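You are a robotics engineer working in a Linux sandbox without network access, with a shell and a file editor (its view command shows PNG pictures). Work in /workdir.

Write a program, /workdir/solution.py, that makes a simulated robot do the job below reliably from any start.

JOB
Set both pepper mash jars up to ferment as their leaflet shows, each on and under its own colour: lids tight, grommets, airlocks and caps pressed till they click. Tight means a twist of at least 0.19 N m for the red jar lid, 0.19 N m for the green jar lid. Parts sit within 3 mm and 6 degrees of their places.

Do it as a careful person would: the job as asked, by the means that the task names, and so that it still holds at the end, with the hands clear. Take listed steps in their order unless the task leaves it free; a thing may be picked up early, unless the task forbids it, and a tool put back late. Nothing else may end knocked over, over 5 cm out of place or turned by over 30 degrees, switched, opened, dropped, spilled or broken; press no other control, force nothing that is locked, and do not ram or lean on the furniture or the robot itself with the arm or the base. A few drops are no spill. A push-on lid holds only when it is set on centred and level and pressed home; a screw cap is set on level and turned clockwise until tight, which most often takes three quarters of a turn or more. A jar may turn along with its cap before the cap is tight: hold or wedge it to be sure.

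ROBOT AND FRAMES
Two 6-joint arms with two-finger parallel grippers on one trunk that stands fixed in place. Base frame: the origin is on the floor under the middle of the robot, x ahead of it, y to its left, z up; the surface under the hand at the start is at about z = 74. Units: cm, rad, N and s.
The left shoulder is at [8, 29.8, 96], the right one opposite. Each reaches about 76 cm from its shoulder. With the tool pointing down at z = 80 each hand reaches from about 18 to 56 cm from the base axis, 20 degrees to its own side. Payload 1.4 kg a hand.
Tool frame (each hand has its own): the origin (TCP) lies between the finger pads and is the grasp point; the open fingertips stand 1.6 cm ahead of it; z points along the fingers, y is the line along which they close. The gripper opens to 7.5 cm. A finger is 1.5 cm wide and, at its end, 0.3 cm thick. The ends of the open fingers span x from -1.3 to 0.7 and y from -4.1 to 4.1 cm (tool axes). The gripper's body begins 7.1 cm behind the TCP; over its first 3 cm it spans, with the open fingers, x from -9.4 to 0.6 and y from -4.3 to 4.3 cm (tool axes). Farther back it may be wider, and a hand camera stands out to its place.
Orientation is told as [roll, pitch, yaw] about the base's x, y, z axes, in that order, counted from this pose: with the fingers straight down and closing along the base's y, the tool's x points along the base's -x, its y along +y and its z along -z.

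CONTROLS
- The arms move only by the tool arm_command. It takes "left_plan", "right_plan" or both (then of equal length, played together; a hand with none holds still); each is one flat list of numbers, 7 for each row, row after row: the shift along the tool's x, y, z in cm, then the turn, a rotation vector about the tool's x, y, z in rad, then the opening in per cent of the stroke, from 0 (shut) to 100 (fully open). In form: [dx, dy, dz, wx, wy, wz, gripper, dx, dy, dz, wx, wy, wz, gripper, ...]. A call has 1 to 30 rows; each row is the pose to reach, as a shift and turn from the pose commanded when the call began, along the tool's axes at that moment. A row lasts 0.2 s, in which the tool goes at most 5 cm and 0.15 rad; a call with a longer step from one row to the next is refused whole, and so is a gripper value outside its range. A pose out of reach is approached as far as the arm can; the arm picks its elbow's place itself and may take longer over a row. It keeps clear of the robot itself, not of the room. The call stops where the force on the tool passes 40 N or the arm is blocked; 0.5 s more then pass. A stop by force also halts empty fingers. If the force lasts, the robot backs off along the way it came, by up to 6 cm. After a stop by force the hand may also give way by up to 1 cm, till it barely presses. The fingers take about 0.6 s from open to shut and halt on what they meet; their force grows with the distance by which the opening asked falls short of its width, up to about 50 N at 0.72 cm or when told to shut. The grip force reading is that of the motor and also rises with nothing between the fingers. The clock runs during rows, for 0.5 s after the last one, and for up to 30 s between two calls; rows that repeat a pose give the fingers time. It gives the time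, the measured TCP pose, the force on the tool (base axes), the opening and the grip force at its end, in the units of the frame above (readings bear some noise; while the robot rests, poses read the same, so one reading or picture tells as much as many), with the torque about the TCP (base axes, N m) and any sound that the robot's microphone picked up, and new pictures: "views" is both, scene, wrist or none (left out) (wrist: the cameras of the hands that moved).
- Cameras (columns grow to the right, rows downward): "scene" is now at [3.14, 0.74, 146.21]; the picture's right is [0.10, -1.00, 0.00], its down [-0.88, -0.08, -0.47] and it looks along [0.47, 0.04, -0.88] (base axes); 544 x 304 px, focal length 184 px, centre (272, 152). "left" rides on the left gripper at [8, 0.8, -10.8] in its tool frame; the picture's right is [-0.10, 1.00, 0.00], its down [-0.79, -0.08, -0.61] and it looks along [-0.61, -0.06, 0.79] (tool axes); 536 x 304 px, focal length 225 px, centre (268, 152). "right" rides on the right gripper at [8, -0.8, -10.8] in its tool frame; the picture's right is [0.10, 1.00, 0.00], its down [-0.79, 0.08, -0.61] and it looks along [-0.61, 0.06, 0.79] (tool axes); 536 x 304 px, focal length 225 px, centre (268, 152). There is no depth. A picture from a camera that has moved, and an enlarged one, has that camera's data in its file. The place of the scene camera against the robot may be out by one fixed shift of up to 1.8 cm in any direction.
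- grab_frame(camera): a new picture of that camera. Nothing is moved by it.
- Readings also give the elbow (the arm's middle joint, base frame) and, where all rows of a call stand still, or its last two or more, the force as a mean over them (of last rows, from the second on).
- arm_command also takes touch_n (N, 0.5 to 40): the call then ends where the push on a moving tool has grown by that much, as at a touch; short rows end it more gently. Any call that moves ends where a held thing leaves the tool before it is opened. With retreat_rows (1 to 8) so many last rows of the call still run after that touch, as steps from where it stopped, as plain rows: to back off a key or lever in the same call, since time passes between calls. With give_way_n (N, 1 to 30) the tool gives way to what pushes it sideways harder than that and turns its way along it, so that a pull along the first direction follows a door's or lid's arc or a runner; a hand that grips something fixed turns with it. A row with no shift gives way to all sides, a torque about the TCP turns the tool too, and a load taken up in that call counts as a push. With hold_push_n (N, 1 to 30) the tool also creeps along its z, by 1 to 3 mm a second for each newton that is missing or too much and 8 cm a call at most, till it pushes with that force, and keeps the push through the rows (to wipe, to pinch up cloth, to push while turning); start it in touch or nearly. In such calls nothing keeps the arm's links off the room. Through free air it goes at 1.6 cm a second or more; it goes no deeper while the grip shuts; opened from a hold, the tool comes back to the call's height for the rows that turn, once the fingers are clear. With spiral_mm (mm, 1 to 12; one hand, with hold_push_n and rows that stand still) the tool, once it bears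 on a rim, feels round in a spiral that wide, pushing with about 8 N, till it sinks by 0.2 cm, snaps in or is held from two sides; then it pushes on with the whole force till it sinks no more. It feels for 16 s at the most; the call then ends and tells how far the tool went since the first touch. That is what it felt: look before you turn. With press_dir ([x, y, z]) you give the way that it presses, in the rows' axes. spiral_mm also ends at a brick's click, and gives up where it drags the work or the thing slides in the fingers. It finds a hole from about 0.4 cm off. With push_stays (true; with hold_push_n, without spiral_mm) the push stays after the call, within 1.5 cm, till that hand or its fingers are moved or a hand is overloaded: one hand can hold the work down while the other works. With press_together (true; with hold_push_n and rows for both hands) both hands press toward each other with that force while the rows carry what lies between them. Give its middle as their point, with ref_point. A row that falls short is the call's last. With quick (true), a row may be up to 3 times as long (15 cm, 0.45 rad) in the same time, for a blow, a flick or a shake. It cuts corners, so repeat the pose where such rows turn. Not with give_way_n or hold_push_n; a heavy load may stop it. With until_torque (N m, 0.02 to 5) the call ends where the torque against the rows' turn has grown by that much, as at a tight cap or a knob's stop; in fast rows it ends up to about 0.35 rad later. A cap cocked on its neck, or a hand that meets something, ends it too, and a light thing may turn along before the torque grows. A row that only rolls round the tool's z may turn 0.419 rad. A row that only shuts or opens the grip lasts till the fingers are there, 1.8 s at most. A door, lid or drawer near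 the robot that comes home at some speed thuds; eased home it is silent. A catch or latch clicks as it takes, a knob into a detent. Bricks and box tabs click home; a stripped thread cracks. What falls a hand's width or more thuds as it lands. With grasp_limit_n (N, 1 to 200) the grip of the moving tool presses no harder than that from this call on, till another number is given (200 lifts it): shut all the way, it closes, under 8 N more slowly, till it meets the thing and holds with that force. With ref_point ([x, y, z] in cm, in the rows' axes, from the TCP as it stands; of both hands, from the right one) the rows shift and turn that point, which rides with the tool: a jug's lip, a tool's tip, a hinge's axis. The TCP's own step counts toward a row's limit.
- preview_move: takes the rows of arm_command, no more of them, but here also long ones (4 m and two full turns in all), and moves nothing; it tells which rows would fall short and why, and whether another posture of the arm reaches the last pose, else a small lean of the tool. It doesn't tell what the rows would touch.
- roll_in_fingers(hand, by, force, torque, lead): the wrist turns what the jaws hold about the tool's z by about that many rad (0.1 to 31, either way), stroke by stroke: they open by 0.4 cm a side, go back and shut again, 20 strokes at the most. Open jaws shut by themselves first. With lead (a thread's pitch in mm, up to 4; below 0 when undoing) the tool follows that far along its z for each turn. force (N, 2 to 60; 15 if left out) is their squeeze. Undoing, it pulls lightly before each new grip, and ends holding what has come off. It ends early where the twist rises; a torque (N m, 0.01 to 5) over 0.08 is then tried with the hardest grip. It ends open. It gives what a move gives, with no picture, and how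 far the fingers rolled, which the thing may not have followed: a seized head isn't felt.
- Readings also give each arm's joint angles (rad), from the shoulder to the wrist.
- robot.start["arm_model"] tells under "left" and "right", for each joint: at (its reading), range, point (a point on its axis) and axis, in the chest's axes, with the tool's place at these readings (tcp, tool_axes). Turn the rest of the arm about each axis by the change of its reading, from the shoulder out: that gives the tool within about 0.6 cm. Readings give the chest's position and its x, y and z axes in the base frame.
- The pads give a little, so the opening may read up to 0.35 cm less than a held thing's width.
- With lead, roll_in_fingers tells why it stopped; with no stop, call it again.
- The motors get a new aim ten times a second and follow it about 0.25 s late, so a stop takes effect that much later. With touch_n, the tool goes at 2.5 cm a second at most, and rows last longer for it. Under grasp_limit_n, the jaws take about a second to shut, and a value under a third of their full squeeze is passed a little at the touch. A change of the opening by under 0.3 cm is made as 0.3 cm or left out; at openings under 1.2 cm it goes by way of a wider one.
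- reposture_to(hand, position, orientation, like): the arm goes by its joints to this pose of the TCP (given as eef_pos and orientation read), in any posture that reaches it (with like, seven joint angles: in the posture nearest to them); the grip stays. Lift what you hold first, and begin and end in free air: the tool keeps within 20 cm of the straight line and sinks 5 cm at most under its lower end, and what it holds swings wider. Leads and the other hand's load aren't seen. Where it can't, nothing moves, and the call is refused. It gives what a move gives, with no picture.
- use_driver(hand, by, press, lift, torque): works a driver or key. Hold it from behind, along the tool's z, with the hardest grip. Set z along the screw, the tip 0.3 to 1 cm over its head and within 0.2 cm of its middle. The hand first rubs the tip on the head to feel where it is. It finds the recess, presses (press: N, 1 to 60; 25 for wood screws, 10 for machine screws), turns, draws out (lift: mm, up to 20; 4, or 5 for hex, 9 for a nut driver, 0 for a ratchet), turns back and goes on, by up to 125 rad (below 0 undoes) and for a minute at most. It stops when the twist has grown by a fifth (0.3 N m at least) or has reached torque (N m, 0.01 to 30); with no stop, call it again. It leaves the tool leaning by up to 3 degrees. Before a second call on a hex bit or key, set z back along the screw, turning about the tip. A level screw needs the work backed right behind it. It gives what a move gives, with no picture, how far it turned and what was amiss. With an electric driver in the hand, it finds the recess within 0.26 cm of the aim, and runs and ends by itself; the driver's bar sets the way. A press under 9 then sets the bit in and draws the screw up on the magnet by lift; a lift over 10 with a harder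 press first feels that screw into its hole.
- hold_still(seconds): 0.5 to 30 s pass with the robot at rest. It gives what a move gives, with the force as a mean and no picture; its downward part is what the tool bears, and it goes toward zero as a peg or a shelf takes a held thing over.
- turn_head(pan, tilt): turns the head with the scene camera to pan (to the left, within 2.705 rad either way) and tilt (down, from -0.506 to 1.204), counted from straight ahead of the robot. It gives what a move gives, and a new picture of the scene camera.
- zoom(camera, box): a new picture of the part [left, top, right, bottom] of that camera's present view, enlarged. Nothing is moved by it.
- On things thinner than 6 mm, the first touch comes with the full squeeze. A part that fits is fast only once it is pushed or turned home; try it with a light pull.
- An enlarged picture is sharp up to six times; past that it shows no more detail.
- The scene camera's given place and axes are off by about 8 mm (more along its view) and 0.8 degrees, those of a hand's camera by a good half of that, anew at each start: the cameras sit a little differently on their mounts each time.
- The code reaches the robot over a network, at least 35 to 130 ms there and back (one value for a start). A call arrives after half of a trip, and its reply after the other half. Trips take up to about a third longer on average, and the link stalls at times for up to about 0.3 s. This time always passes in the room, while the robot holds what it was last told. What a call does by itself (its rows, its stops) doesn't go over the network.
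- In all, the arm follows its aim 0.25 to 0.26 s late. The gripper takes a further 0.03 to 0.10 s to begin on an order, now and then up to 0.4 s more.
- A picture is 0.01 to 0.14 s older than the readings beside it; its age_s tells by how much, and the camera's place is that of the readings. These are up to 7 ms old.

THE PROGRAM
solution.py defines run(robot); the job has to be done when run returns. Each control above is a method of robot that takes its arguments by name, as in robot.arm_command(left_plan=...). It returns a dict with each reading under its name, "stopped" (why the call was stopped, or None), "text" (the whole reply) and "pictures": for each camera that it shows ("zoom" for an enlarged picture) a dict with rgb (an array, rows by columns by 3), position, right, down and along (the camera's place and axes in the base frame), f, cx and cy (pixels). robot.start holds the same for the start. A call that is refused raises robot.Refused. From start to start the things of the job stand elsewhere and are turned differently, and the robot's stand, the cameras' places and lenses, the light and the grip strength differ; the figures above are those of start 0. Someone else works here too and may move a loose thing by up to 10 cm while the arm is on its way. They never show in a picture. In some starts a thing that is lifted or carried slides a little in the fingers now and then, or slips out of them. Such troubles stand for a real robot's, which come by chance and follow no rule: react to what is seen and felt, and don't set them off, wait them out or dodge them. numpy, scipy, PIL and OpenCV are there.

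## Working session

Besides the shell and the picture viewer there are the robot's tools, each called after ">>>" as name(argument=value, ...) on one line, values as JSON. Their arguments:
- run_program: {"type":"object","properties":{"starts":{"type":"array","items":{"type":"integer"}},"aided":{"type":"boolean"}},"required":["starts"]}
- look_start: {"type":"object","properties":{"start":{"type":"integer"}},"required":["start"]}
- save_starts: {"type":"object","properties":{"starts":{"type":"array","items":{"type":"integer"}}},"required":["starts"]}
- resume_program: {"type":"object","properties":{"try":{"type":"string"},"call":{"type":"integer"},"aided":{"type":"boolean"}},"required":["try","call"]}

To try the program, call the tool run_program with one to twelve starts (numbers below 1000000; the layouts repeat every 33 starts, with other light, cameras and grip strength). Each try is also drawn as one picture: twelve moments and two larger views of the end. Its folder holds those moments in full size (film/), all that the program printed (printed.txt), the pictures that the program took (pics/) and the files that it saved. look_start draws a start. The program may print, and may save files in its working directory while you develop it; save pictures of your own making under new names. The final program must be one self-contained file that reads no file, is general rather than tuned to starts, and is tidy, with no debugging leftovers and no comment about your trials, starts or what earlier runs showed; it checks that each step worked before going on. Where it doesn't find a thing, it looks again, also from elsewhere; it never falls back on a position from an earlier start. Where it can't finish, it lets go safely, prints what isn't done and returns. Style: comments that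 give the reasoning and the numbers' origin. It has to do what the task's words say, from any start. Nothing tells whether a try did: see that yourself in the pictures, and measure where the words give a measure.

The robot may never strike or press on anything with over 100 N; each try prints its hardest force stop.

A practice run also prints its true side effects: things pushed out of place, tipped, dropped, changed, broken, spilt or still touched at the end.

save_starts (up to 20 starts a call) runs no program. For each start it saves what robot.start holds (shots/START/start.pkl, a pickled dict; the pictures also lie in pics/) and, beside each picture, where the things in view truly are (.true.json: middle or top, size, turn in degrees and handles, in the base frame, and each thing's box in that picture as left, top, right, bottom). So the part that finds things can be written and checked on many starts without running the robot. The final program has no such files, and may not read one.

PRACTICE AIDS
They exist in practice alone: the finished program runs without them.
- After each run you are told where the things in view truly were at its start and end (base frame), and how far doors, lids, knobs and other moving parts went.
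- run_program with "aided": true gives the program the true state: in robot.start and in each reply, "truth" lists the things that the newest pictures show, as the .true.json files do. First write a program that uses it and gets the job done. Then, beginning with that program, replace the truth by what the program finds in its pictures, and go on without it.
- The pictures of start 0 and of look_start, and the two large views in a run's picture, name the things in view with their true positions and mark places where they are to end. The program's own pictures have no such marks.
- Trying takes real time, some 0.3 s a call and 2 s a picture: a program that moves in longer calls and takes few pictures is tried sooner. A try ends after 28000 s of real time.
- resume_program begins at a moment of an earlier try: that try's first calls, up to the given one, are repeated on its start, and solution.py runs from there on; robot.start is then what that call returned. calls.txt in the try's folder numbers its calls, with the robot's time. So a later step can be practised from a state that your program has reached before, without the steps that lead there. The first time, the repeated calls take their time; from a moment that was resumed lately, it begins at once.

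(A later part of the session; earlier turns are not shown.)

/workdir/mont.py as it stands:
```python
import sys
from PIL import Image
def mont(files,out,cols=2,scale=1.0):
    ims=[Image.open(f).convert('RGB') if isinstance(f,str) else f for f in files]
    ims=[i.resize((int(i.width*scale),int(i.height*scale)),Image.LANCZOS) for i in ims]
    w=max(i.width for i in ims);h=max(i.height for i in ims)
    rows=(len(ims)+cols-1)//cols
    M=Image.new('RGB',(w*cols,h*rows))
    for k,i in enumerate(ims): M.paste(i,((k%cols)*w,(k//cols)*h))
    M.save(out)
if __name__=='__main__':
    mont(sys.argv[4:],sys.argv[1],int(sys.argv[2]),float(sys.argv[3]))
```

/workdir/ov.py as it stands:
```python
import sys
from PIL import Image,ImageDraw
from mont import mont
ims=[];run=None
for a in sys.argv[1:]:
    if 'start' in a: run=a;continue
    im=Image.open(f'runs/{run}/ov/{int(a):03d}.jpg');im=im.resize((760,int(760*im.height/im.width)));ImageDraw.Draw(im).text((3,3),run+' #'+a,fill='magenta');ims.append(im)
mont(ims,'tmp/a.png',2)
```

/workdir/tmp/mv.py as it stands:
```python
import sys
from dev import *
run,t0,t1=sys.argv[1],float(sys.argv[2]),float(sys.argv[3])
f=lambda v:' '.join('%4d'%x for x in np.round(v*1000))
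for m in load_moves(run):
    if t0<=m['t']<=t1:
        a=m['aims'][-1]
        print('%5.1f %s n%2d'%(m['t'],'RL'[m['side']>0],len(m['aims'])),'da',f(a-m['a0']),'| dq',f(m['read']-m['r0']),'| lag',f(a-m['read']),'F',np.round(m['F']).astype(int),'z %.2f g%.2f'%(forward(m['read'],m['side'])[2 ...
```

>>> run_program(starts=[4,5,8,13], aided=true)

```text
start 4: the program crashed; ended at 282 s after 241 calls; force stops 0; side effects: mash lock green is still touched; picture: runs/017_start4/film.png
truly, at the start (base frame, cm): jar stand middle [53.9, 3.6, 75.6], turned -91.0 degrees; red mash jar middle [58.1, 24.0, 78.6], turned -89.0 degrees; glass weight middle [32.5, 24.5, 75.1], turned -92.0 degrees; white airlock bell middle [40.3, 8.4, 75.5], turned -103.0 degrees; green mash jar middle [46.6, -14.6, 78.6], turned -70.0 degrees; glass weight middle [30.2, -12.6, 75.1], turned -148.0 degrees; white airlock bell middle [37.1, -11.7, 75.5], turned 173.0 degrees; red jar lid middle [46.3, 23.6, 74.9], turned -33.0 degrees; red grommet middle [44.1, 2.6, 74.8], turned 3.0 degrees; red airlock middle [45.8, 34.7, 75.7], turned 129.0 degrees; red airlock cap middle [28.4, 38.1, 74.8], turned -49.0 degrees; green jar lid middle [39.9, -5.0, 74.9], turned 89.0 degrees; green grommet middle [35.3, 1.8, 74.8], turned -1.0 degrees; green airlock middle [28.8, -20.3, 75.7], turned 127.0 degrees; green airlock cap middle [28.9, 5.7, 74.8], turned 93.0 degrees; airlock rack middle [54.0, 33.5, 75.2], turned -90.0 degrees
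truly, at the end (base frame, cm): jar stand middle [53.9, 3.6, 75.6], turned -91.0 degrees; red mash jar middle [58.1, 24.0, 78.6], turned -89.0 degrees; glass weight middle [32.5, 24.5, 75.1], turned -92.0 degrees; white airlock bell middle [40.3, 8.4, 75.5], turned -103.0 degrees; green mash jar middle [54.5, -2.2, 79.8], turned -92.0 degrees; glass weight middle [54.3, -2.2, 82.2], turned -173.0 degrees; white airlock bell middle [37.1, -11.7, 75.5], turned 173.0 degrees; red jar lid middle [46.3, 23.6, 74.9], turned -33.0 degrees; red grommet middle [44.1, 2.6, 74.8], turned 3.0 degrees; red airlock middle [45.8, 34.7, 75.7], turned 129.0 degrees; red airlock cap middle [28.4, 38.1, 74.8], turned -49.0 degrees; green jar lid middle [54.5, -2.2, 84.1], turned 26.0 degrees; green grommet middle [54.5, -2.2, 85.2], turned -29.0 degrees; green airlock middle [54.5, -2.2, 87.8], turned -149.0 degrees; green airlock cap middle [28.9, 5.7, 74.8], turned 93.0 degrees; airlock leaflet middle [73.7, 1.5, 87.3], turned -91.0 degrees
Traceback (most recent call last):
  File "solution.py", line 1743, in run
    try: fit_part(b,seat);break
         ~~~~~~~~^^^^^^^^
  File "solution.py", line 1608, in fit_part
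    work.press(work.bottom, FORCES)
    ~~~~~~~~~~^^^^^^^^^^^^^^^^^^^^^
  File "solution.py", line 1526, in press
    hand.follow(np.tile(hand.reach(pose)[0], (3, 1)), push=np.linspace(before, force, 4)[1:], at=point)
    ~~~~~~~~~~~^^^^^^^^^^^^^^^^^^^^^^^^^^^^^^^^^^^^^^^^^^^^^^^^^^^^^^^^^^^^^^^^^^^^^^^^^^^^^^^^^^^^^^^^
  File "solution.py", line 1732, in fo
    r=_fo(s,path,push,twist,at)
  File "solution.py", line 930, in follow
    self.move(path - self.misreading(path, np.array(flanks[1:])) + leads + effort / STIFFNESS, steps)
    ~~~~~~~~~^^^^^^^^^^^^^^^^^^^^^^^^^^^^^^^^^^^^^^^^^^^^^^^^^^^^^^^^^^^^^^^^^^^^^^^^^^^^^^^^^^^^^^^^
  File "solution.py", line 906, in move
    self.send(aims)
    ~~~~~~~~~^^^^^^
  File "solution.py", line 1702, in send
    try: return _send(s,aims,**o)
                ~~~~~^^^^^^^^^^^^
  File "solution.py", line 899, in send
    raise Overload(reply["stopped"])
dev.Overload: stopped in row 3 (right hand): the arm was blocked; the commanded pose is now the measured one

start 5: the program crashed; ended at 338 s after 290 calls; force stops 0; side effects: mash lock red is still touched; picture: runs/017_start5/film.png
truly, at the start (base frame, cm): jar stand middle [49.4, 4.4, 75.6], turned -93.0 degrees; red mash jar middle [38.7, 36.0, 78.6], turned -115.0 degrees; glass weight middle [46.9, 25.9, 75.1], turned -129.0 degrees; white airlock bell middle [67.8, 27.1, 75.5], turned 179.0 degrees; green mash jar middle [49.8, -12.9, 78.6], turned -93.0 degrees; glass weight middle [42.0, -21.9, 75.1], turned 88.0 degrees; white airlock bell middle [31.3, -10.8, 75.5], turned 45.0 degrees; red jar lid middle [33.5, 24.7, 74.9], turned 87.0 degrees; red grommet middle [38.4, 17.7, 74.8], turned -166.0 degrees; red airlock middle [59.3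, 13.5, 75.7], turned 121.0 degrees; red airlock cap middle [36.1, 9.7, 74.8], turned 129.0 degrees; green jar lid middle [41.0, -13.3, 74.9], turned 115.0 degrees; green grommet middle [36.7, -5.6, 74.8], turned -80.0 degrees; green airlock middle [48.9, -19.4, 75.7], turned 159.0 degrees; green airlock cap middle [32.0, -19.9, 74.8], turned -68.0 degrees; airlock rack middle [54.0, 33.5, 75.2], turned -90.0 degrees
truly, at the end (base frame, cm): jar stand middle [49.2, 4.6, 75.6], turned -95.0 degrees; red mash jar middle [50.4, 10.3, 79.9], turned -96.0 degrees; glass weight middle [50.3, 10.2, 82.2], turned -167.0 degrees; green mash jar middle [49.8, -12.9, 78.6], turned -93.0 degrees; glass weight middle [42.0, -21.9, 75.1], turned 88.0 degrees; white airlock bell middle [31.3, -10.8, 75.5], turned 45.0 degrees; red jar lid middle [50.5, 10.2, 84.0], turned -44.0 degrees; red grommet middle [50.5, 10.2, 85.1], turned 172.0 degrees; red airlock middle [50.5, 10.2, 87.5], turned 167.0 degrees; red airlock cap middle [36.1, 9.7, 74.8], turned 129.0 degrees; green jar lid middle [41.0, -13.3, 74.9], turned 115.0 degrees; green airlock middle [48.9, -19.4, 75.7], turned 159.0 degrees; green airlock cap middle [32.0, -19.9, 74.8], turned -68.0 degrees; airlock rack middle [54.0, 33.5, 75.2], turned -90.0 degrees; airlock leaflet middle [74.9, -2.4, 87.3], turned -88.0 degrees; airlock rack middle [54.0, -23.5, 75.2], turned -90.0 degrees
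Traceback (most recent call last):
  File "solution.py", line 1743, in run
    try: fit_part(b,seat);break
         ~~~~~~~~^^^^^^^^
  File "solution.py", line 1608, in fit_part
    work.press(work.bottom, FORCES)
    ~~~~~~~~~~^^^^^^^^^^^^^^^^^^^^^
  File "solution.py", line 1526, in press
    hand.follow(np.tile(hand.reach(pose)[0], (3, 1)), push=np.linspace(before, force, 4)[1:], at=point)
    ~~~~~~~~~~~^^^^^^^^^^^^^^^^^^^^^^^^^^^^^^^^^^^^^^^^^^^^^^^^^^^^^^^^^^^^^^^^^^^^^^^^^^^^^^^^^^^^^^^^
  File "solution.py", line 1732, in fo
    r=_fo(s,path,push,twist,at)
  File "solution.py", line 930, in follow
    self.move(path - self.misreading(path, np.array(flanks[1:])) + leads + effort / STIFFNESS, steps)
    ~~~~~~~~~^^^^^^^^^^^^^^^^^^^^^^^^^^^^^^^^^^^^^^^^^^^^^^^^^^^^^^^^^^^^^^^^^^^^^^^^^^^^^^^^^^^^^^^^
  File "solution.py", line 906, in move
    self.send(aims)
    ~~~~~~~~~^^^^^^
  File "solution.py", line 1702, in send
    try: return _send(s,aims,**o)
                ~~~~~^^^^^^^^^^^^
  File "solution.py", line 899, in send
    raise Overload(reply["stopped"])
dev.Overload: stopped in row 3 (left hand): the arm was blocked; the commanded pose is now the measured one

start 8: the program crashed; ended at 222 s after 194 calls; force stops 0; side effects: none; picture: runs/017_start8/film.png
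truly, at the start (base frame, cm): jar stand middle [50.1, 7.0, 75.6], turned -49.0 degrees; red mash jar middle [49.9, 25.0, 78.6], turned 153.0 degrees; glass weight middle [31.8, 20.1, 75.1], turned -95.0 degrees; white airlock bell middle [40.7, 38.7, 75.5], turned 18.0 degrees; green mash jar middle [53.4, -14.9, 78.6], turned 34.0 degrees; glass weight middle [31.3, 3.0, 75.1], turned -101.0 degrees; white airlock bell middle [44.6, -19.2, 75.5], turned 152.0 degrees; red jar lid middle [39.4, 26.5, 74.9], turned 23.0 degrees; red grommet middle [69.9, 31.0, 74.8], turned 67.0 degrees; red airlock middle [58.6, 29.7, 75.7], turned -97.0 degrees; red airlock cap middle [35.1, 35.2, 74.8], turned -92.0 degrees; green jar lid middle [38.7, -10.9, 74.9], turned 79.0 degrees; green grommet middle [28.7, -5.0, 74.8], turned 117.0 degrees; green airlock middle [62.9, -28.4, 75.7], turned 109.0 degrees; green airlock cap middle [38.8, -22.1, 74.8], turned -178.0 degrees; airlock rack middle [53.9, 33.5, 75.2], turned -91.0 degrees
truly, at the end (base frame, cm): jar stand middle [50.7, 7.9, 75.6], turned -56.0 degrees; red mash jar middle [49.9, 25.0, 78.6], turned 153.0 degrees; glass weight middle [31.8, 20.1, 75.1], turned -95.0 degrees; white airlock bell middle [40.7, 38.7, 75.5], turned 18.0 degrees; green mash jar middle [54.5, 3.5, 79.8], turned 33.0 degrees; glass weight middle [54.8, 3.5, 82.2], turned -129.0 degrees; white airlock bell middle [44.6, -19.2, 75.5], turned 152.0 degrees; red jar lid middle [39.4, 26.5, 74.9], turned 23.0 degrees; red grommet middle [69.9, 31.0, 74.8], turned 67.0 degrees; red airlock middle [58.6, 29.7, 75.7], turned -97.0 degrees; red airlock cap middle [35.1, 35.2, 74.8], turned -92.0 degrees; green jar lid middle [54.6, 3.5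, 84.3], turned -149.0 degrees; green grommet middle [54.6, 3.5, 85.7], turned 82.0 degrees; green airlock middle [62.9, -28.4, 75.7], turned 109.0 degrees; green airlock cap middle [38.8, -22.1, 74.8], turned -178.0 degrees; airlock leaflet middle [76.0, 3.1, 87.3], turned -93.0 degrees
Traceback (most recent call last):
  File "solution.py", line 1743, in run
    try: fit_part(b,seat);break
         ~~~~~~~~^^^^^^^^
  File "solution.py", line 1615, in fit_part
    work.press_with_tips(1.3)
    ~~~~~~~~~~~~~~~~~~~~^^^^^
  File "solution.py", line 1544, in press_with_tips
    return self.press(TIP, FORCES)
           ~~~~~~~~~~^^^^^^^^^^^^^
  File "solution.py", line 1526, in press
    hand.follow(np.tile(hand.reach(pose)[0], (3, 1)), push=np.linspace(before, force, 4)[1:], at=point)
    ~~~~~~~~~~~^^^^^^^^^^^^^^^^^^^^^^^^^^^^^^^^^^^^^^^^^^^^^^^^^^^^^^^^^^^^^^^^^^^^^^^^^^^^^^^^^^^^^^^^
  File "solution.py", line 1732, in fo
    r=_fo(s,path,push,twist,at)
  File "solution.py", line 930, in follow
    self.move(path - self.misreading(path, np.array(flanks[1:])) + leads + effort / STIFFNESS, steps)
    ~~~~~~~~~^^^^^^^^^^^^^^^^^^^^^^^^^^^^^^^^^^^^^^^^^^^^^^^^^^^^^^^^^^^^^^^^^^^^^^^^^^^^^^^^^^^^^^^^
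  File "solution.py", line 906, in move
    self.send(aims)
    ~~~~~~~~~^^^^^^
  File "solution.py", line 1702, in send
    try: return _send(s,aims,**o)
                ~~~~~^^^^^^^^^^^^
  File "solution.py", line 899, in send
    raise Overload(reply["stopped"])
dev.Overload: stopped in row 3 (right hand): the arm was blocked (hand on something outside); the commanded pose is now the measured one

start 13: the program crashed; ended at 283 s after 247 calls; force stops 0; side effects: mash grommet red is still touched; picture: runs/017_start13/film.png
truly, at the start (base frame, cm): jar stand middle [57.9, 4.7, 75.6], turned -97.0 degrees; red mash jar middle [52.8, 22.0, 78.6], turned -11.0 degrees; glass weight middle [50.6, 36.7, 75.1], turned 22.0 degrees; white airlock bell middle [48.1, 4.6, 75.5], turned 7.0 degrees; green mash jar middle [67.7, -21.9, 78.6], turned -137.0 degrees; glass weight middle [51.4, -21.8, 75.1], turned -122.0 degrees; white airlock bell middle [60.7, -10.7, 75.5], turned 1.0 degrees; red jar lid middle [61.9, 25.5, 74.9], turned 72.0 degrees; red grommet middle [45.1, 33.0, 74.8], turned 172.0 degrees; red airlock middle [38.2, 40.6, 75.7], turned 123.0 degrees; red airlock cap middle [37.6, 28.6, 74.8], turned 135.0 degrees; green jar lid middle [43.4, 14.3, 74.9], turned 53.0 degrees; green grommet middle [38.6, -3.9, 74.8], turned 94.0 degrees; green airlock middle [41.7, -23.5, 75.7], turned 90.0 degrees; green airlock cap middle [51.9, -11.8, 74.8], turned -127.0 degrees; airlock rack middle [59.0, 33.5, 75.2], turned -90.0 degrees
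truly, at the end (base frame, cm): jar stand middle [57.8, 4.8, 75.6], turned -98.0 degrees; red mash jar middle [59.3, 10.4, 79.8], turned -11.0 degrees; glass weight middle [59.3, 10.6, 82.1], turned 1.0 degrees; white airlock bell middle [48.1, 4.6, 75.5], turned 7.0 degrees; green mash jar middle [67.7, -21.9, 78.6], turned -137.0 degrees; glass weight middle [51.4, -21.8, 75.1], turned -122.0 degrees; white airlock bell middle [60.7, -10.7, 75.5], turned 1.0 degrees; red jar lid middle [59.3, 10.4, 83.9], turned -41.0 degrees; red grommet middle [59.3, 10.4, 85.0], turned 119.0 degrees; red airlock cap middle [37.6, 28.6, 74.8], turned 135.0 degrees; green jar lid middle [43.4, 14.3, 74.9], turned 53.0 degrees; green grommet middle [38.6, -3.9, 74.8], turned 94.0 degrees; green airlock middle [41.7, -23.5, 75.7], turned 90.0 degrees; green airlock cap middle [51.9, -11.8, 74.8], turned -127.0 degrees; airlock leaflet middle [78.1, 5.8, 87.3], turned -90.0 degrees; airlock rack middle [59.0, 33.5, 75.2], turned -90.0 degrees
Traceback (most recent call last):
  File "solution.py", line 1743, in run
    try: fit_part(b,seat);break
         ~~~~~~~~^^^^^^^^
  File "solution.py", line 1615, in fit_part
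    work.press_with_tips(1.3)
    ~~~~~~~~~~~~~~~~~~~~^^^^^
  File "solution.py", line 1544, in press_with_tips
    return self.press(TIP, FORCES)
           ~~~~~~~~~~^^^^^^^^^^^^^
  File "solution.py", line 1526, in press
    hand.follow(np.tile(hand.reach(pose)[0], (3, 1)), push=np.linspace(before, force, 4)[1:], at=point)
    ~~~~~~~~~~~^^^^^^^^^^^^^^^^^^^^^^^^^^^^^^^^^^^^^^^^^^^^^^^^^^^^^^^^^^^^^^^^^^^^^^^^^^^^^^^^^^^^^^^^
  File "solution.py", line 1732, in fo
    r=_fo(s,path,push,twist,at)
  File "solution.py", line 930, in follow
    self.move(path - self.misreading(path, np.array(flanks[1:])) + leads + effort / STIFFNESS, steps)
    ~~~~~~~~~^^^^^^^^^^^^^^^^^^^^^^^^^^^^^^^^^^^^^^^^^^^^^^^^^^^^^^^^^^^^^^^^^^^^^^^^^^^^^^^^^^^^^^^^
  File "solution.py", line 906, in move
    self.send(aims)
    ~~~~~~~~~^^^^^^
  File "solution.py", line 1702, in send
    try: return _send(s,aims,**o)
                ~~~~~^^^^^^^^^^^^
  File "solution.py", line 899, in send
    raise Overload(reply["stopped"])
dev.Overload: stopped in row 3 (left hand): the arm was blocked (hand on something outside); the commanded pose is now the measured one
```

```bash
cd /workdir; sq() { awk '/twist/{printf "%s/%s ",$2,$4;t=1;next} t{print "";t=0} {print}' $1 | cut -c1-400; }; sq runs/017_start4/log.txt; sq runs/017_start5/log.txt | grep -A100 "lid"
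```

```text
known 18 (array([ 27.25, -29.25]), array([91. , 44.5]))
green jar right [ 0.99 30.    1.    1.  ] gap 4.75 
  look t41 est [ 0.02 -0.07] z 4.11 tilt 0.5 | true [ 0.03 -0.2 ] z 3.90 tilt 1/0 #9 met 0.51 0.83
  look t42 est [-0.15 -0.09] z 3.15 tilt 0.6 | true [-0.07 -0.1 ] z 3.00 tilt 1/0 #10 met 0.48 0.86
  sunk(9) lag2 5 t53 est [-0.1  -0.06] z 2.94 tilt 0.2  
  look t55 est [-0.27 -0.14] z 3.22 tilt 0.4 | true [-0.17 -0.2 ] z 3.10 tilt 1/0 #11 met 0.49 0.87
  sunk(5) lag2 2 t61 est [-0.01 -0.04] z 2.56 tilt 0.4  
  look t63 est [0.05 0.07] z 1.27 tilt 0.4 | true [ 0.13 -0.1 ] z 1.20 tilt 1/0 #12 met 0.54 0.83
  look t67 est [ 0.02 -0.01] z 1.23 tilt 0.6 | true [ 0.03 -0.1 ] z 1.20 tilt 0/0 #13 met 0.57 0.87
weight right [ 0.98 25.    0.98  0.99] gap 1.34 
  look t85 est [-0.31 -0.37] z 10.53 tilt 0.2 | true [-0.3 -0.3] z 10.40 tilt 1/0 #17 met 0.78 0.62
  look t86 est [-0.06 -0.13] z 9.40 tilt 0.3 | true [0. 0.] z 9.30 tilt 1/0 #18 met 0.78 0.59
  sunk(2) lag2 -4 t90 est [-0.17 -0.16] z 8.04 tilt 0.9  
  look t91 est [-0.2  -0.19] z 7.25 tilt 0.5 | true [-0.1 -0.1] z 7.20 tilt 1/0 #19 met 0.73 0.00
  look t94 est [-0.15 -0.07] z 5.81 tilt 0.4 | true [-0.1  0. ] z 5.80 tilt 0/0 #20 met 0.84 0.57
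green lid right [ 0.97 25.    0.98  0.99] gap 5.48 1.36
  look t110 est [-0.2  -0.25] z 10.53 tilt 1.1 | true [-0.1  0. ] z 10.40 tilt 1/0 yaw 77 -90 #24 met 0.87 0.54
  look t112 est [-0.12 -0.13] z 9.22 tilt 0.8 | true [0.  0.1] z 9.10 tilt 1/0 yaw 77 -90 #25 met 0.84 0.52
  sunk(3) lag2 6 t117 est [-0.14 -0.21] z 8.48 tilt 0.7  
0.09/8.34 0.12/8.21 0.15/8.25 0.10/8.17 0.12/8.21 0.12/8.17 0.12/8.25 
  look t127 est [-0.06 -0.1 ] z 8.32 tilt 0.7 | true [0. 0.] z 8.30 tilt 0/0 yaw 0 -92 #26 met 0.80 0.50
0.13/8.18 0.11/8.10 0.10/8.18 0.13/8.04 0.16/8.04 0.14/8.10 0.08/8.11 
  look t141 est [ 0.   -0.12] z 8.21 tilt 0.7 | true [0. 0.] z 8.20 tilt 0/0 yaw -79 -93 #27 met 0.87 0.50
0.14/8.12 0.11/8.00 0.15/8.00 0.12/7.99 0.14/7.93 0.11/8.00 0.15/7.87 
  look t156 est [ 0.02 -0.1 ] z 8.12 tilt 0.7 | true [0. 0.] z 8.10 tilt 0/0 yaw -157 -93 #28 met 0.78 0.50
0.13/7.98 0.11/7.93 0.12/7.81 0.15/7.84 0.15/7.83 0.15/7.78 0.15/7.86 
  look t170 est [ 0.01 -0.03] z 8.06 tilt 0.3 | true [0. 0.] z 8.10 tilt 0/0 yaw 125 -93 #29 met 0.86 0.64
0.09/7.99 0.11/7.95 0.13/7.98 0.12/7.86 0.16/7.83 0.16/7.84 0.11/7.81 
  look t184 est [ 0.   -0.01] z 8.00 tilt 0.3 | true [0. 0.] z 8.00 tilt 0/0 yaw 46 -93 #30 met 0.84 0.65
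0.16/7.91 0.63/7.89 
  look t193 est [-0.08 -0.17] z 8.02 tilt 0.5 | true [0.1 0. ] z 7.90 tilt 0/0 yaw 25 -93 #31 met 0.84 0.51
  look t196 est [-0.   -0.07] z 7.98 tilt 0.6 | true [0. 0.] z 8.00 tilt 0/0 yaw 25 -93 #32 met 0.86 0.49
green grommet right [ 0.98 25.    1.    1.  ] gap 1.97 
  look t215 est [-0.06 -0.14] z 3.32 tilt 0.5 | true [ 0.  -0.2] z 3.20 tilt 0/0 #36 met 0.84 0.84
  look t217 est [-0.03 -0.15] z 2.22 tilt 0.2 | true [ 0.  -0.2] z 2.10 tilt 0/0 #37 met 0.85 0.82
  sunk(4) lag2 0 t223 est [-0.09 -0.09] z 1.27 tilt 0.5  
  look t223 est [-0.06 -0.04] z 1.40 tilt 0.3 | true [ 0.  -0.1] z 1.30 tilt 0/0 #38 met 0.86 0.87
    push 4.0 F [7.5 4.2 7. ] z 1.27 [  0.  -5.   9. -10.   0.   0.] off 2.7
  look t225 est [-0.02 -0.03] z 1.40 tilt 0.3 | true [0. 0.] z 1.30 tilt 0/0 #39 met 0.87 0.89
  look t228 est [-0.   -0.03] z 1.40 tilt 0.4 | true [0.1 0. ] z 1.30 tilt 0/0 #40 met 0.78 0.92
    push 4.0 F [7.7 3.8 8.7] z 2.98 [ 0. -4.  4. -1.  0.  0.] off 2.7
    push 8.0 F [-6.1 -3.3  7.8] z 2.86 [ 0.  3. -8. 10. -2.  0.] off 5.2
    push 12.0 F [ 4.7  3.1 11.8] z 2.73 [ 0. -2.  2.  8.  0. -2.] off 6.7
    push 16.0 F [ 1.   0.1 17.3] z 2.53 [ 0. -0. -0. 13. -2. -2.] off 9.8
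   [238] heard snap
    push 20.0 F [-2.   0.4 20.2] z 2.19 [ 0. -3.  8. 11.  1.  0.] off 11.5
    push 24.0 F [ 1.2  2.  26.9] z 1.95 [ 0. -7. 10. 16. -2. -1.] off 13.9
  look t243 est [-0.07 -0.07] z 1.35 tilt 0.5 | true [0. 0.] z 1.20 tilt 0/0 #41 met 0.75 0.92
green airlock right [ 0.94 75.    0.96  0.99] gap 3.25 
  look t265 est [-0.44  0.08] z 2.62 tilt 1.6 | true [-0.6 -0.1] z 2.70 tilt 1/0 #45 met 0.77 0.42
  look t267 est [-0.18  0.02] z 1.89 tilt 0.3 | true [-0.3 -0.1] z 2.00 tilt 1/0 #46 met 0.78 0.55
  sunk(9) lag2 3 t277 est [-0.05  0.01] z 1.20 tilt 0.3  
  look t277 est [-0.09  0.03] z 1.29 tilt 0.2 | true [-0.1  0. ] z 1.40 tilt 0/0 #47 met 0.84 0.57
    push 4.0 F [2.4 1.4 4.2] z 0.16 [-0. 12.  6.  5. -1.  0.] off 4.0
    push 8.0 F [ 0.2 -0.6  7.8] z -0.47 [-0.  5.  7. -3. -2.  1.] off 9.0
   [282] STOP stopped in row 3 (right hand): the arm was blocked; the commanded pose is now the measured one
red lid left [ 0.99 25.    1.    0.99] gap 5.43 1.88
  look t88 est [-0.24 -0.16] z 10.39 tilt 0.9 | true [-0.3  0. ] z 10.40 tilt 1/0 yaw 136 -95 #23 met 0.82 0.40
  look t90 est [-0.02 -0.17] z 9.79 tilt 0.1 | true [0. 0.] z 9.70 tilt 1/0 yaw 137 -95 #24 met 0.83 0.45
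  sunk(6) lag2 2 t98 est [-0.09 -0.14] z 8.41 tilt 0.4  
0.14/8.27 0.16/8.30 0.13/8.22 0.12/8.18 0.12/8.13 0.12/8.16 0.14/8.15 0.12/8.18 0.11/8.12 
  look t109 est [-0.07 -0.15] z 8.24 tilt 1.2 | true [0. 0.] z 8.30 tilt 0/0 yaw 29 -94 #25 met 0.94 0.53
0.10/8.17 0.13/8.11 0.16/8.09 0.12/8.12 0.17/8.07 0.12/8.00 0.16/8.03 0.16/8.02 0.15/8.01 
  look t126 est [-0.16 -0.22] z 8.16 tilt 1.8 | true [-0.1  0. ] z 8.20 tilt 1/1 yaw -80 -95 #26 met 0.97 0.52
0.12/8.08 0.16/8.08 0.14/7.95 0.08/7.95 0.10/7.91 0.16/7.86 0.08/7.87 0.11/7.93 0.05/7.87 
  look t143 est [-0.15 -0.2 ] z 8.08 tilt 1.4 | true [ 0.  -0.1] z 8.00 tilt 1/1 yaw 173 -95 #27 met 0.92 0.49
0.14/7.92 0.16/7.90 0.15/7.86 0.14/7.83 0.14/7.78 0.13/7.79 0.16/7.83 0.12/7.77 0.19/7.73 
  look t160 est [-0.19 -0.19] z 7.96 tilt 1.6 | true [-0.1 -0.1] z 7.90 tilt 1/1 yaw 65 -95 #28 met 0.95 0.53
0.15/7.73 0.16/7.72 0.16/7.76 0.17/7.78 0.18/7.75 0.11/7.69 0.23/7.65 0.33/7.68 0.43/7.59 
  look t177 est [-0.18 -0.19] z 7.85 tilt 1.6 | true [0. 0.] z 7.80 tilt 1/1 yaw -41 -95 #29 met 0.94 0.45
0.93/7.92 
  look t186 est [ 0.46 -0.34] z 8.40 tilt 2.8 | true [0.4 0. ] z 7.70 tilt 5/5 yaw -46 -98 #30 met 0.54 0.21
  look t189 est [ 0.35 -0.25] z 7.88 tilt 3.0 | true [0. 0.] z 7.80 tilt 0/0 yaw -43 -95 #31 met 0.28 0.18
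red grommet left [ 1. 25.  1.  1.] gap 2.02 
  look t208 est [0.18 0.04] z 2.95 tilt 1.4 | true [ 0.5 -0.2] z 2.90 tilt 4/0 #35 met 0.84 0.27
  look t210 est [-0.12  0.  ] z 1.78 tilt 0.9 | true [ 0.3 -0.2] z 1.70 tilt 4/0 #36 met 0.84 0.31
  sunk(9) lag2 13 t221 est [ 0.12 -0.1 ] z 1.70 tilt 0.1  
  look t222 est [-0.01 -0.11] z 1.85 tilt 0.4 | true [ 0.3 -0.3] z 1.90 tilt 3/0 #37 met 0.84 0.31
  sunk(9) lag2 12 t233 est [ 0.29 -0.17] z 1.65 tilt 0.6  
  look t234 est [ 0.11 -0.1 ] z 2.16 tilt 0.8 | true [ 0.4 -0.3] z 2.20 tilt 3/0 #38 met 0.89 0.26
  sunk(1) lag2 14 t237 est [ 0.1  -0.17] z 1.65 tilt 0.7  
  look t237 est [ 0.1  -0.17] z 1.69 tilt 1.0 | true [ 0.4 -0.4] z 1.80 tilt 2/0 #39 met 0.82 0.35
    push 4.0 F [ 5.8 -1.9  9. ] z 1.58 [ 0. -4.  5. -2.  0. -0.] off 2.7
  look t239 est [ 0.11 -0.16] z 1.71 tilt 1.5 | true [ 0.5 -0.4] z 1.80 tilt 2/0 #40 met 0.83 0.36
  look t242 est [-0.06 -0.14] z 1.36 tilt 1.7 | true [ 0.1 -0.1] z 1.00 tilt 30/0 #41 met 0.48 0.26
    push 4.0 F [0.1 0.1 6.7] z 3.29 [ 0.  1.  0.  1.  0. -0.] off 2.6
    push 8.0 F [ 3.2 -1.  11.4] z 3.22 [ 0. -3.  2.  1.  1.  1.] off 4.6
    push 12.0 F [ 0.7 -0.3 14.1] z 3.19 [ 0. -4.  1.  4.  0. -1.] off 6.4
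    push 16.0 F [ 1.2 -0.3 15.9] z 3.03 [ 0. -2.  3.  7.  1.  1.] off 8.1
   [256] heard snap
    push 20.0 F [ 0.5 -1.  19.9] z 2.40 [ 0.  3. 10.  3.  0.  1.] off 9.6
    push 24.0 F [-0.6  1.  27.6] z 2.12 [ 0. -5.  9. 17.  0.  0.] off 11.6
  look t260 est [-0.05 -0.13] z 1.37 tilt 1.4 | true [0. 0.] z 1.20 tilt 0/0 #42 met 0.30 0.27
red airlock left [ 0.97 70.    1.    0.98] gap 3.31 
  look t303 est [-0.28 -0.24] z 2.38 tilt 0.6 | true [-0.1 -0.6] z 2.40 tilt 2/0 #49 met 0.77 0.39
  look t305 est [ 0.01 -0.22] z 1.90 tilt 0.3 | true [ 0.2 -0.6] z 1.90 tilt 2/0 #50 met 0.82 0.40
  sunk(2) lag2 12 t308 est [ 0.1  -0.11] z 1.49 tilt 0.1  
  look t310 est [ 0.1  -0.12] z 1.85 tilt 0.6 | true [ 0.2 -0.3] z 1.70 tilt 3/0 #51 met 0.79 0.51
  sunk(9) lag2 4 t320 est [ 0.01 -0.24] z 1.41 tilt 0.3  
  look t322 est [-0.01 -0.27] z 1.65 tilt 1.4 | true [-0.1 -0.3] z 1.60 tilt 3/0 #52 met 0.82 0.61
  sunk(9) lag2 6 t332 est [ 0.23 -0.22] z 1.41 tilt 0.9  
  look t332 est [ 0.27 -0.26] z 1.52 tilt 1.6 | true [ 0.1 -0.3] z 1.50 tilt 2/1 #53 met 0.85 0.64
    push 4.0 F [-0.7  1.   6.8] z 1.38 [ 0.  0.  3. -7.  5.  2.] off 4.6
    push 8.0 F [0.1 0.1 5.6] z -0.13 [ 0. 20.  2. 17.  3. -3.] off 7.0
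   [336] heard snap
    push 12.0 F [-4.4  0.7 16.2] z -0.64 [ 0. -6. 12.  9.  3.  5.] off 11.7
   [338] STOP stopped in row 3 (left hand): the arm was blocked; the commanded pose is now the measured one
```

```bash
cd /workdir && sq() { awk '/twist/{printf "%s/%s ",$2,$4;t=1;next} t{print "";t=0} {print}' $1 | cut -c1-300; }; sq runs/017_start8/log.txt | grep -A100 "lid"; sq runs/017_start13/log.txt | grep -A100 "lid" | tail -32
```

```text
green lid right [ 0.99 30.    1.    0.99] gap 5.45 1.05
  look t98 est [-0.53 -0.42] z 9.55 tilt 2.4 | true [-0.4 -0.3] z 9.90 tilt 1/0 yaw 113 41 #23 met 0.90 0.30
  look t100 est [ 0.13 -0.03] z 9.61 tilt 0.0 | true [0. 0.] z 9.60 tilt 0/0 yaw 113 41 #24 met 0.93 0.39
  sunk(3) lag2 1 t104 est [0.05 0.03] z 8.30 tilt 0.3  
0.14/8.22 0.15/8.10 0.14/8.07 0.13/7.97 0.09/7.98 
  look t112 est [0.05 0.04] z 8.32 tilt 0.3 | true [0. 0.] z 8.30 tilt 0/0 yaw 54 40 #25 met 0.89 0.44
0.14/8.15 0.15/8.23 0.09/8.08 0.14/7.98 0.15/7.97 
  look t123 est [0.03 0.05] z 8.26 tilt 0.3 | true [0. 0.] z 8.30 tilt 0/0 yaw -6 39 #26 met 0.90 0.39
0.12/8.08 0.13/7.96 0.12/7.95 0.13/7.91 0.17/7.87 
  look t135 est [-0.08  0.06] z 8.25 tilt 0.7 | true [0. 0.] z 8.20 tilt 0/0 yaw -67 39 #27 met 0.83 0.36
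0.13/8.00 0.13/8.03 0.14/7.94 0.14/7.94 0.12/7.91 
  look t147 est [-0.05  0.04] z 8.14 tilt 0.3 | true [0. 0.] z 8.10 tilt 0/0 yaw -127 38 #28 met 0.86 0.42
0.38/7.99 0.67/7.92 
  look t157 est [0.05 0.24] z 8.17 tilt 0.4 | true [0.1 0. ] z 8.10 tilt 0/0 yaw -147 31 #29 met 0.91 0.32
  look t160 est [0.16 0.26] z 8.12 tilt 0.1 | true [0. 0.] z 8.10 tilt 0/0 yaw -146 32 #30 met 0.86 0.27
green grommet right [ 0.98 35.    1.    1.  ] gap 2.02 
  look t178 est [-0.28 -0.17] z 2.81 tilt 1.2 | true [-0.2 -0.1] z 2.70 tilt 1/0 #34 met 0.83 0.83
  look t180 est [ 0.03 -0.19] z 2.05 tilt 0.3 | true [ 0.1 -0.1] z 2.00 tilt 1/0 #35 met 0.84 0.84
  sunk(1) lag2 10 t182 est [0.05 0.05] z 1.79 tilt 0.5  
  look t183 est [ 0.17 -0.09] z 2.50 tilt 0.4 | true [0.3 0. ] z 2.40 tilt 1/0 #36 met 0.86 0.84
  sunk(9) lag2 5 t194 est [ 0.06 -0.  ] z 1.69 tilt 0.4  
  look t195 est [-0.13 -0.16] z 1.78 tilt 0.6 | true [ 0.  -0.1] z 1.70 tilt 0/0 #37 met 0.85 0.89
  sunk(9) lag2 5 t206 est [0.19 0.02] z 1.79 tilt 0.7  
  look t206 est [0.16 0.04] z 1.86 tilt 0.7 | true [0.3 0.1] z 1.80 tilt 1/0 #38 met 0.84 0.82
    push 4.0 F [4.6 4.  8.7] z 1.76 [-0.  0. -2.  1. -1.  1.] off 3.9
  look t208 est [0.18 0.06] z 1.91 tilt 0.9 | true [0.3 0.2] z 1.80 tilt 1/0 #39 met 0.85 0.83
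  look t211 est [0.15 0.07] z 1.44 tilt 1.8 | true [0.1 0. ] z 1.10 tilt 22/0 #40 met 0.41 0.80
    push 4.0 F [2.7 2.1 6.9] z 3.21 [-0.  1. -0.  4. -0. -1.] off 3.7
    push 8.0 F [4.5 3.  9.8] z 3.04 [-0.  1. -4.  8. -0.  0.] off 6.8
    push 12.0 F [-1.2 -0.5 11.4] z 2.90 [-0. -9. 14. -3. -2.  0.] off 9.5
    push 16.0 F [-4.  -3.  15.6] z 2.65 [-0.  2. -7. 23. -2.  2.] off 12.2
   [222] STOP stopped in row 3 (right hand): the arm was blocked (hand on something outside); the commanded pose is now the measured one
0.08/8.07 0.14/8.08 0.13/7.97 0.13/7.94 0.12/7.86 0.13/7.90 -0.02/8.01 
  look t144 est [-0.    0.04] z 8.25 tilt 0.3 | true [0. 0.] z 8.20 tilt 0/0 yaw -20 -8 #30 met 0.94 0.48
0.14/8.03 0.14/8.00 0.13/7.99 0.10/7.88 0.13/7.90 0.17/7.85 0.14/7.87 
  look t158 est [-0.02  0.01] z 8.17 tilt 0.4 | true [0. 0.] z 8.10 tilt 0/0 yaw -98 -9 #31 met 0.92 0.47
0.20/8.05 0.10/7.93 0.13/7.92 0.13/7.76 0.18/7.84 0.09/7.84 0.19/7.76 
  look t172 est [-0.02  0.01] z 8.08 tilt 0.5 | true [0. 0.] z 8.10 tilt 0/0 yaw -177 -9 #32 met 0.92 0.41
0.16/7.83 0.10/7.88 0.11/7.80 0.15/7.67 0.16/7.74 0.13/7.66 0.20/7.65 
  look t185 est [-0.06  0.05] z 8.01 tilt 0.4 | true [0. 0.] z 8.00 tilt 0/0 yaw 105 -9 #33 met 0.92 0.43
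0.18/7.81 0.13/7.76 0.14/7.66 0.10/7.70 0.18/7.66 0.19/7.55 0.10/7.63 
  look t199 est [-0.07  0.12] z 7.93 tilt 0.2 | true [0. 0.] z 7.90 tilt 0/0 yaw 28 -10 #34 met 0.89 0.49
0.17/7.74 0.08/7.71 0.10/7.67 0.17/7.62 0.33/7.64 0.54/7.67 
  look t212 est [-0.1  0.1] z 7.83 tilt 0.4 | true [0. 0.] z 7.80 tilt 0/0 yaw -41 -11 #35 met 0.90 0.36
  look t215 est [-0.01  0.01] z 7.76 tilt 0.6 | true [0. 0.] z 7.80 tilt 0/0 yaw -41 -11 #36 met 0.91 0.49
red grommet left [ 0.98 30.    1.    1.  ] gap 1.85 
  look t237 est [-0.19  0.06] z 3.18 tilt 0.4 | true [-0.1  0. ] z 3.10 tilt 1/0 #40 met 0.89 0.85
  look t238 est [0.08 0.02] z 2.16 tilt 0.2 | true [0.2 0. ] z 2.00 tilt 1/0 #41 met 0.92 0.83
  sunk(1) lag2 12 t241 est [0.07 0.01] z 1.85 tilt 0.1  
  look t242 est [-0.23  0.09] z 1.93 tilt 0.6 | true [0.  0.1] z 1.80 tilt 0/0 #42 met 0.91 0.87
  sunk(6) lag2 18 t250 est [-0.01  0.02] z 1.80 tilt 0.6  
  look t251 est [-0.18  0.09] z 1.76 tilt 0.7 | true [0. 0.] z 1.70 tilt 0/0 #43 met 0.92 0.92
  sunk(9) lag2 9 t262 est [ 0.17 -0.17] z 1.81 tilt 0.4  
  look t262 est [ 0.19 -0.06] z 1.91 tilt 0.3 | true [ 0.4 -0.1] z 1.80 tilt 1/0 #44 met 0.92 0.84
    push 4.0 F [ 3.8 -1.3  8.1] z 1.88 [ 0. -1. -4.  3. -0.  0.] off 3.3
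  look t264 est [ 0.2  -0.04] z 1.94 tilt 0.3 | true [ 0.4 -0.1] z 1.80 tilt 1/0 #45 met 0.93 0.83
  look t267 est [ 0.06 -0.01] z 1.49 tilt 1.6 | true [0.1 0. ] z 1.10 tilt 21/0 #46 met 0.66 0.87
    push 4.0 F [-11.4   3.4   2.6] z 3.32 [-0. -0. -2.  4. -0. -1.] off 3.2
    push 8.0 F [-3.6  1.8  7.6] z 3.20 [-0.  0. -3.  7.  1.  2.] off 5.9
    push 12.0 F [ 3.2 -0.9 13.3] z 3.03 [-0. -3.  5.  3.  1. -1.] off 8.2
    push 16.0 F [-0.5  0.1 17.9] z 2.89 [-0. -4.  4. 10. -2. -1.] off 10.8
    push 20.0 F [-3.1  0.7 20.6] z 2.55 [-0. -3.  6. 14. -0.  0.] off 12.9
   [283] heard snap
   [283] STOP stopped in row 3 (left hand): the arm was blocked (hand on something outside); the commanded pose is now the measured one
```

```bash
cd /workdir && ./py ov.py 017_start4 38 41 46 47 017_start5 31 36
```

```text
(no output)
```

View /workdir/tmp/a.png

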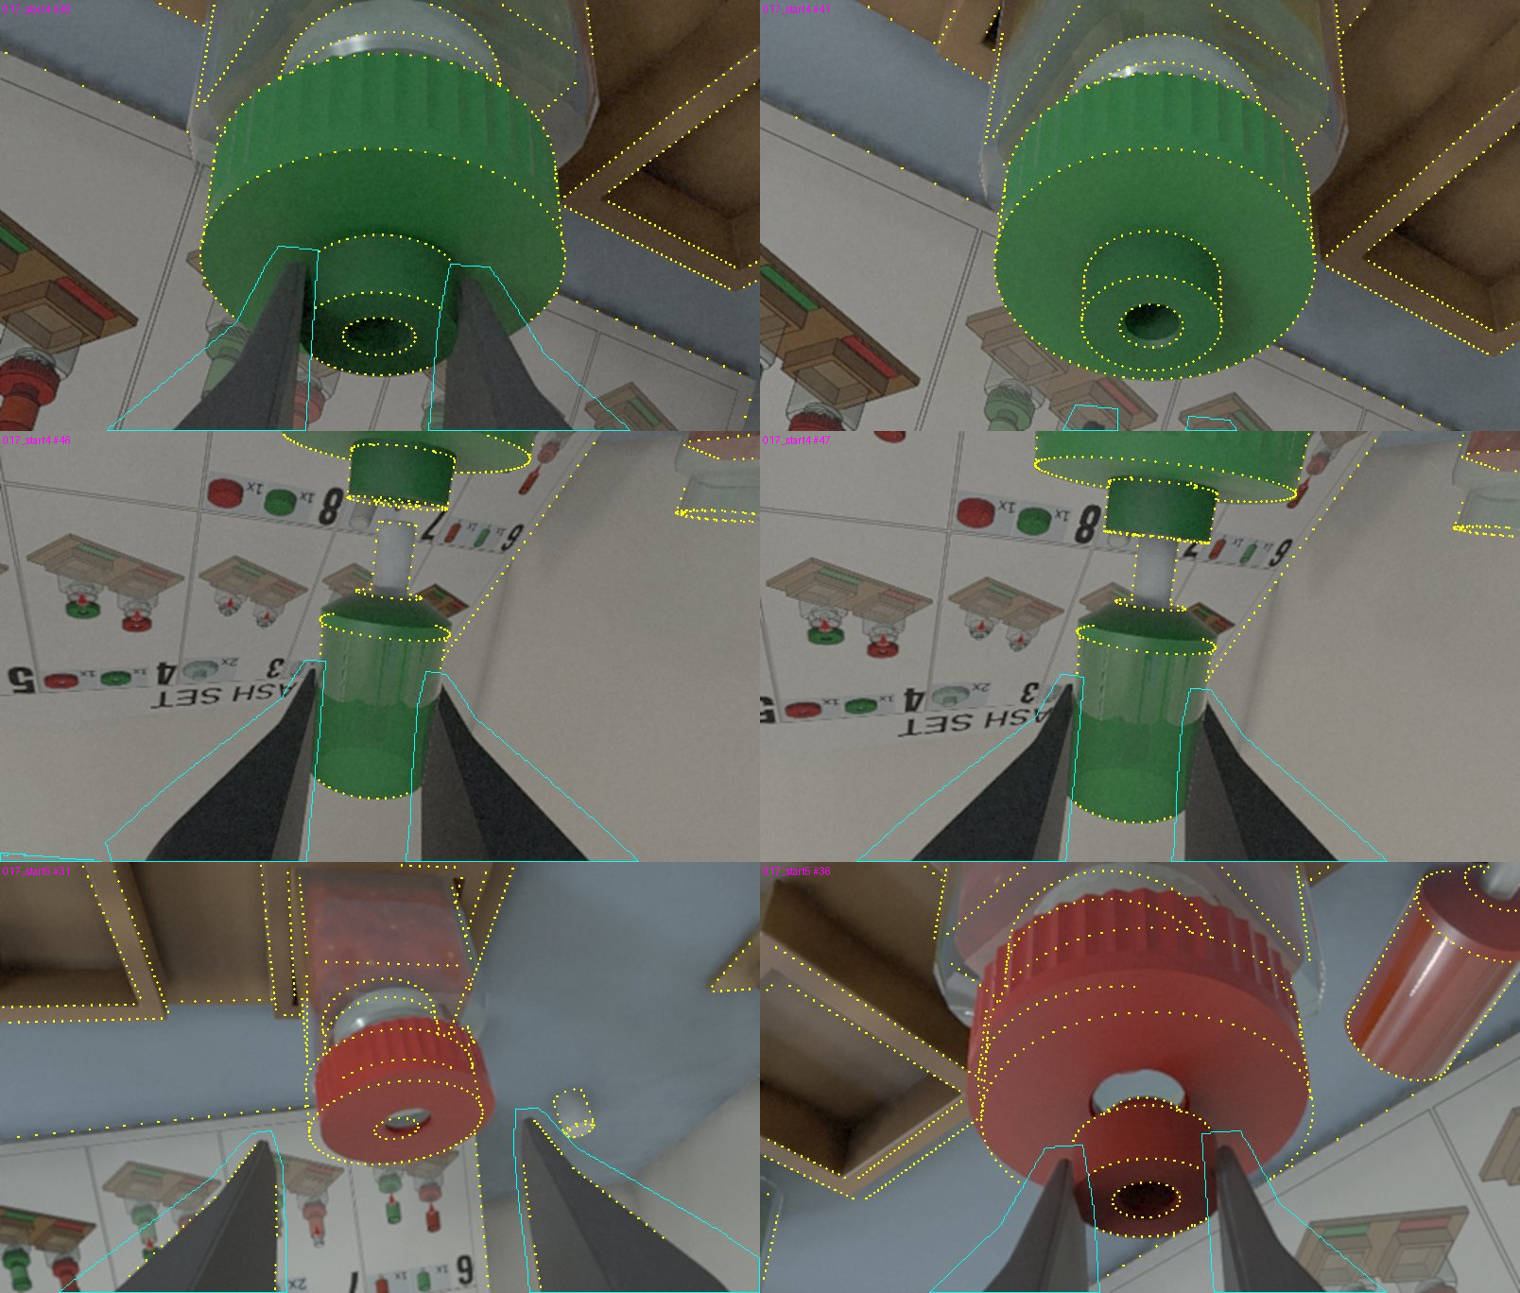

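```bash
cd /workdir && ./py tmp/mv.py 017_start8 179.5 207 | cut -c1-150; ./py tmp/mv.py 017_start4 266 278 | cut -c1-150
```

```text
179.7 R n 3 da   17  -33   53  -65   14  -10 | dq    7    2   33  -49   11    0 | lag    5  -17   12  -17    4   -9 F [6 3 0] z 88.27 g2.34 fo
181.0 R n 2 da   -3   13  -11   -6  -20    6 | dq   -2    0    3   -9   -9    0 | lag    4   -3   -2  -14   -7   -3 F [-2 -3 -1] z 88.26 g2.34 take_ai
182.4 R n 4 da    0   35    0   12    5    0 | dq   -1    5    0   -3   -2   -2 | lag    5   27   -2    1    0   -1 F [-6 -4  1] z 88.01 g2.34 sink
183.4 R n 2 da    5  -50  -17   26   16   -3 | dq    3   -3  -26   29    9   -2 | lag    7  -20    7   -2    8   -2 F [-1 -1 -2] z 88.80 g2.34 fo
184.7 R n 2 da   -3   -5   46  -53  -16   19 | dq   -2   -4   37  -41   -9    7 | lag    5  -21   16  -14    0   11 F [8 6 3] z 88.15 g2.34 take_aim
185.7 R n 2 da    0   -7  -10   28   14    4 | dq    0  -12    5    3   11    7 | lag    5  -16    1   12    4    8 F [6 4 0] z 88.61 g2.34 take_aim
186.7 R n 2 da    0   42  -26   12  -17   -5 | dq    0   10  -12   18  -11    0 | lag    5   16  -13    6   -3    3 F [-8 -6 -1] z 88.28 g2.34 take_ai
187.7 R n 2 da    0  -16   10  -35   14    0 | dq    2    2   -4  -11    7    2 | lag    3   -2    1  -19    4    1 F [0 0 0] z 88.44 g2.34 take_aim
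188.7 R n 2 da    0    0    0   29  -14  -10 | dq    0    0   -1    4   -5   -2 | lag    3   -2    2    6   -4   -7 F [8 5 0] z 88.42 g2.34 take_aim
189.7 R n 2 da    0    0    0    1   12   -3 | dq   -2    0    8    1    2   -3 | lag    5   -2   -6    7    6   -7 F [-1 -2  1] z 88.12 g2.34 take_ai
190.6 R n 2 da    0  -22    0  -32   -5    5 | dq    2   -3   -1  -14    1    0 | lag    3  -21   -5  -11    0   -2 F [ 4  4 -1] z 88.49 g2.34 take_ai
191.6 R n 2 da    0   16    0   33   -6    0 | dq   -2    1    3    7   -5   -2 | lag    5   -6   -8   15   -2    0 F [7 4 0] z 88.24 g2.34 take_aim
192.6 R n 2 da    0  -20    0  -27   14    0 | dq   -1   -1    0   -3    5    2 | lag    6  -25   -8   -8    7   -2 F [ 0  1 -2] z 88.33 g2.34 take_ai
194.0 R n 4 da    0   52    0   12   -5    0 | dq    1    5    4   -4    0    0 | lag    5   22  -12    8    2   -2 F [-4 -2  1] z 87.95 g2.34 sink
195.0 R n 2 da    0   -2  -26   38    6   -3 | dq    2    9  -25   35    4    0 | lag    3   11  -14   11    4   -6 F [ 0 -1  0] z 87.95 g2.34 fo
196.3 R n 2 da   -2  -47   35  -47  -12  -13 | dq    0   -9    9  -22   -2   -7 | lag    1  -27   12  -15   -6  -12 F [ 2  1 -1] z 88.38 g2.34 take_ai
197.3 R n 2 da    0   16  -10   30    5   -5 | dq    0    0    0   10    0   -5 | lag    1  -11    2    5   -1  -12 F [-1 -2 -2] z 88.27 g2.34 take_ai
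198.3 R n 2 da    0    0    0  -29    0    5 | dq   -2    0   -2   -7    0   -4 | lag    3  -11    4  -17   -1   -3 F [-4 -3 -1] z 88.42 g2.34 take_ai
199.3 R n 2 da    0    0    0   29    0    9 | dq    0    0    2   11   -2    0 | lag    3  -11    2    1    1    6 F [ 0  0 -2] z 88.22 g2.34 take_ai
200.3 R n 2 da    0    0    0  -33    6    4 | dq    0    0    0  -16    4    5 | lag    3  -11    2  -16    4    4 F [-4 -4 -2] z 88.41 g2.34 take_ai
201.3 R n 2 da    0    0    0   32  -13   -5 | dq    0    0    0   10   -5    0 | lag    3  -11    2    6   -5   -1 F [2 1 0] z 88.29 g2.34 take_aim
202.3 R n 2 da    0    0    0  -27   12    0 | dq    0    0    0   -8    1   -1 | lag    3  -11    2  -13    7    0 F [2 3 0] z 88.38 g2.34 take_aim
203.4 R n 2 da    0    0    0   30   -5    0 | dq   -1    0    3    8   -1    1 | lag    4  -11   -1    9    2   -1 F [0 0 0] z 88.18 g2.34 take_aim
204.4 R n 2 da    0    0    0  -30    7    0 | dq    0    0    7  -24    1   -1 | lag    4  -11   -8    3    8    0 F [ 1  0 -1] z 88.20 g2.34 take_ai
205.8 R n 4 da    0   34    0   12   -5    0 | dq    1    2    2    2    0    0 | lag    3   21  -10   14    3    0 F [-7 -5 -1] z 87.99 g2.34 sink
266.6 R n 3 da  -17   34   38  -98    5    7 | dq   -7   33   16  -72    7    9 | lag   -5   15    4  -20    7    7 F [0 1 2] z 91.92 g3.25 fo
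267.9 R n 2 da    3    6  -10  -21    4   -6 | dq    0   11    0  -19    1    0 | lag   -2   11   -5  -23    9    1 F [-2 -1  2] z 91.76 g3.25 take_ai
268.9 R n 2 da    0  -13    0   -5    2    0 | dq    0   -2    0   -9    0    0 | lag   -2    0   -5  -19   12    1 F [-1  0  0] z 92.07 g3.25 take_ai
269.9 R n 2 da    0    0    0   39    2    0 | dq    0    0    0   11    2    0 | lag   -2    0   -5    9   11    1 F [ 3  1 -1] z 91.82 g3.25 take_ai
271.0 R n 2 da    0    0    0  -43   -5    0 | dq   -2    2   -2  -19    4    0 | lag    0   -2   -3  -15    2    1 F [-3 -1  0] z 92.22 g3.25 take_ai
272.0 R n 2 da    0    0    0   51  -14   10 | dq    0   -2    2   28  -11    1 | lag    0    0   -5    8   -1   10 F [0 0 0] z 91.62 g3.25 take_aim
273.0 R n 2 da    0    0    0  -52   11    3 | dq    2    2    0  -35    5    7 | lag   -2   -2   -5   -9    5    6 F [1 0 1] z 92.30 g3.25 take_aim
274.0 R n 2 da    0    0    0   53  -14  -14 | dq    0    0    0   36   -7   -3 | lag   -2   -2   -5    8   -2   -4 F [-1  0  0] z 91.49 g3.25 take_ai
275.0 R n 2 da    0    0    0  -54   12    5 | dq    0   -2    0  -33    4    0 | lag   -2    0   -5  -12    6    1 F [-1  0  0] z 92.34 g3.25 take_ai
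276.1 R n 2 da    0    0    0   50  -12    0 | dq   -2    2    0   23   -9    0 | lag    0   -2   -5   14    3    1 F [1 1 0] z 91.72 g3.25 take_aim
277.4 R n 4 da    0   28    0  -18    5    0 | dq    0   10    0   -7    5   -2 | lag    0   16   -5    3    3    3 F [-1 -1  2] z 91.34 g3.25 sink
```

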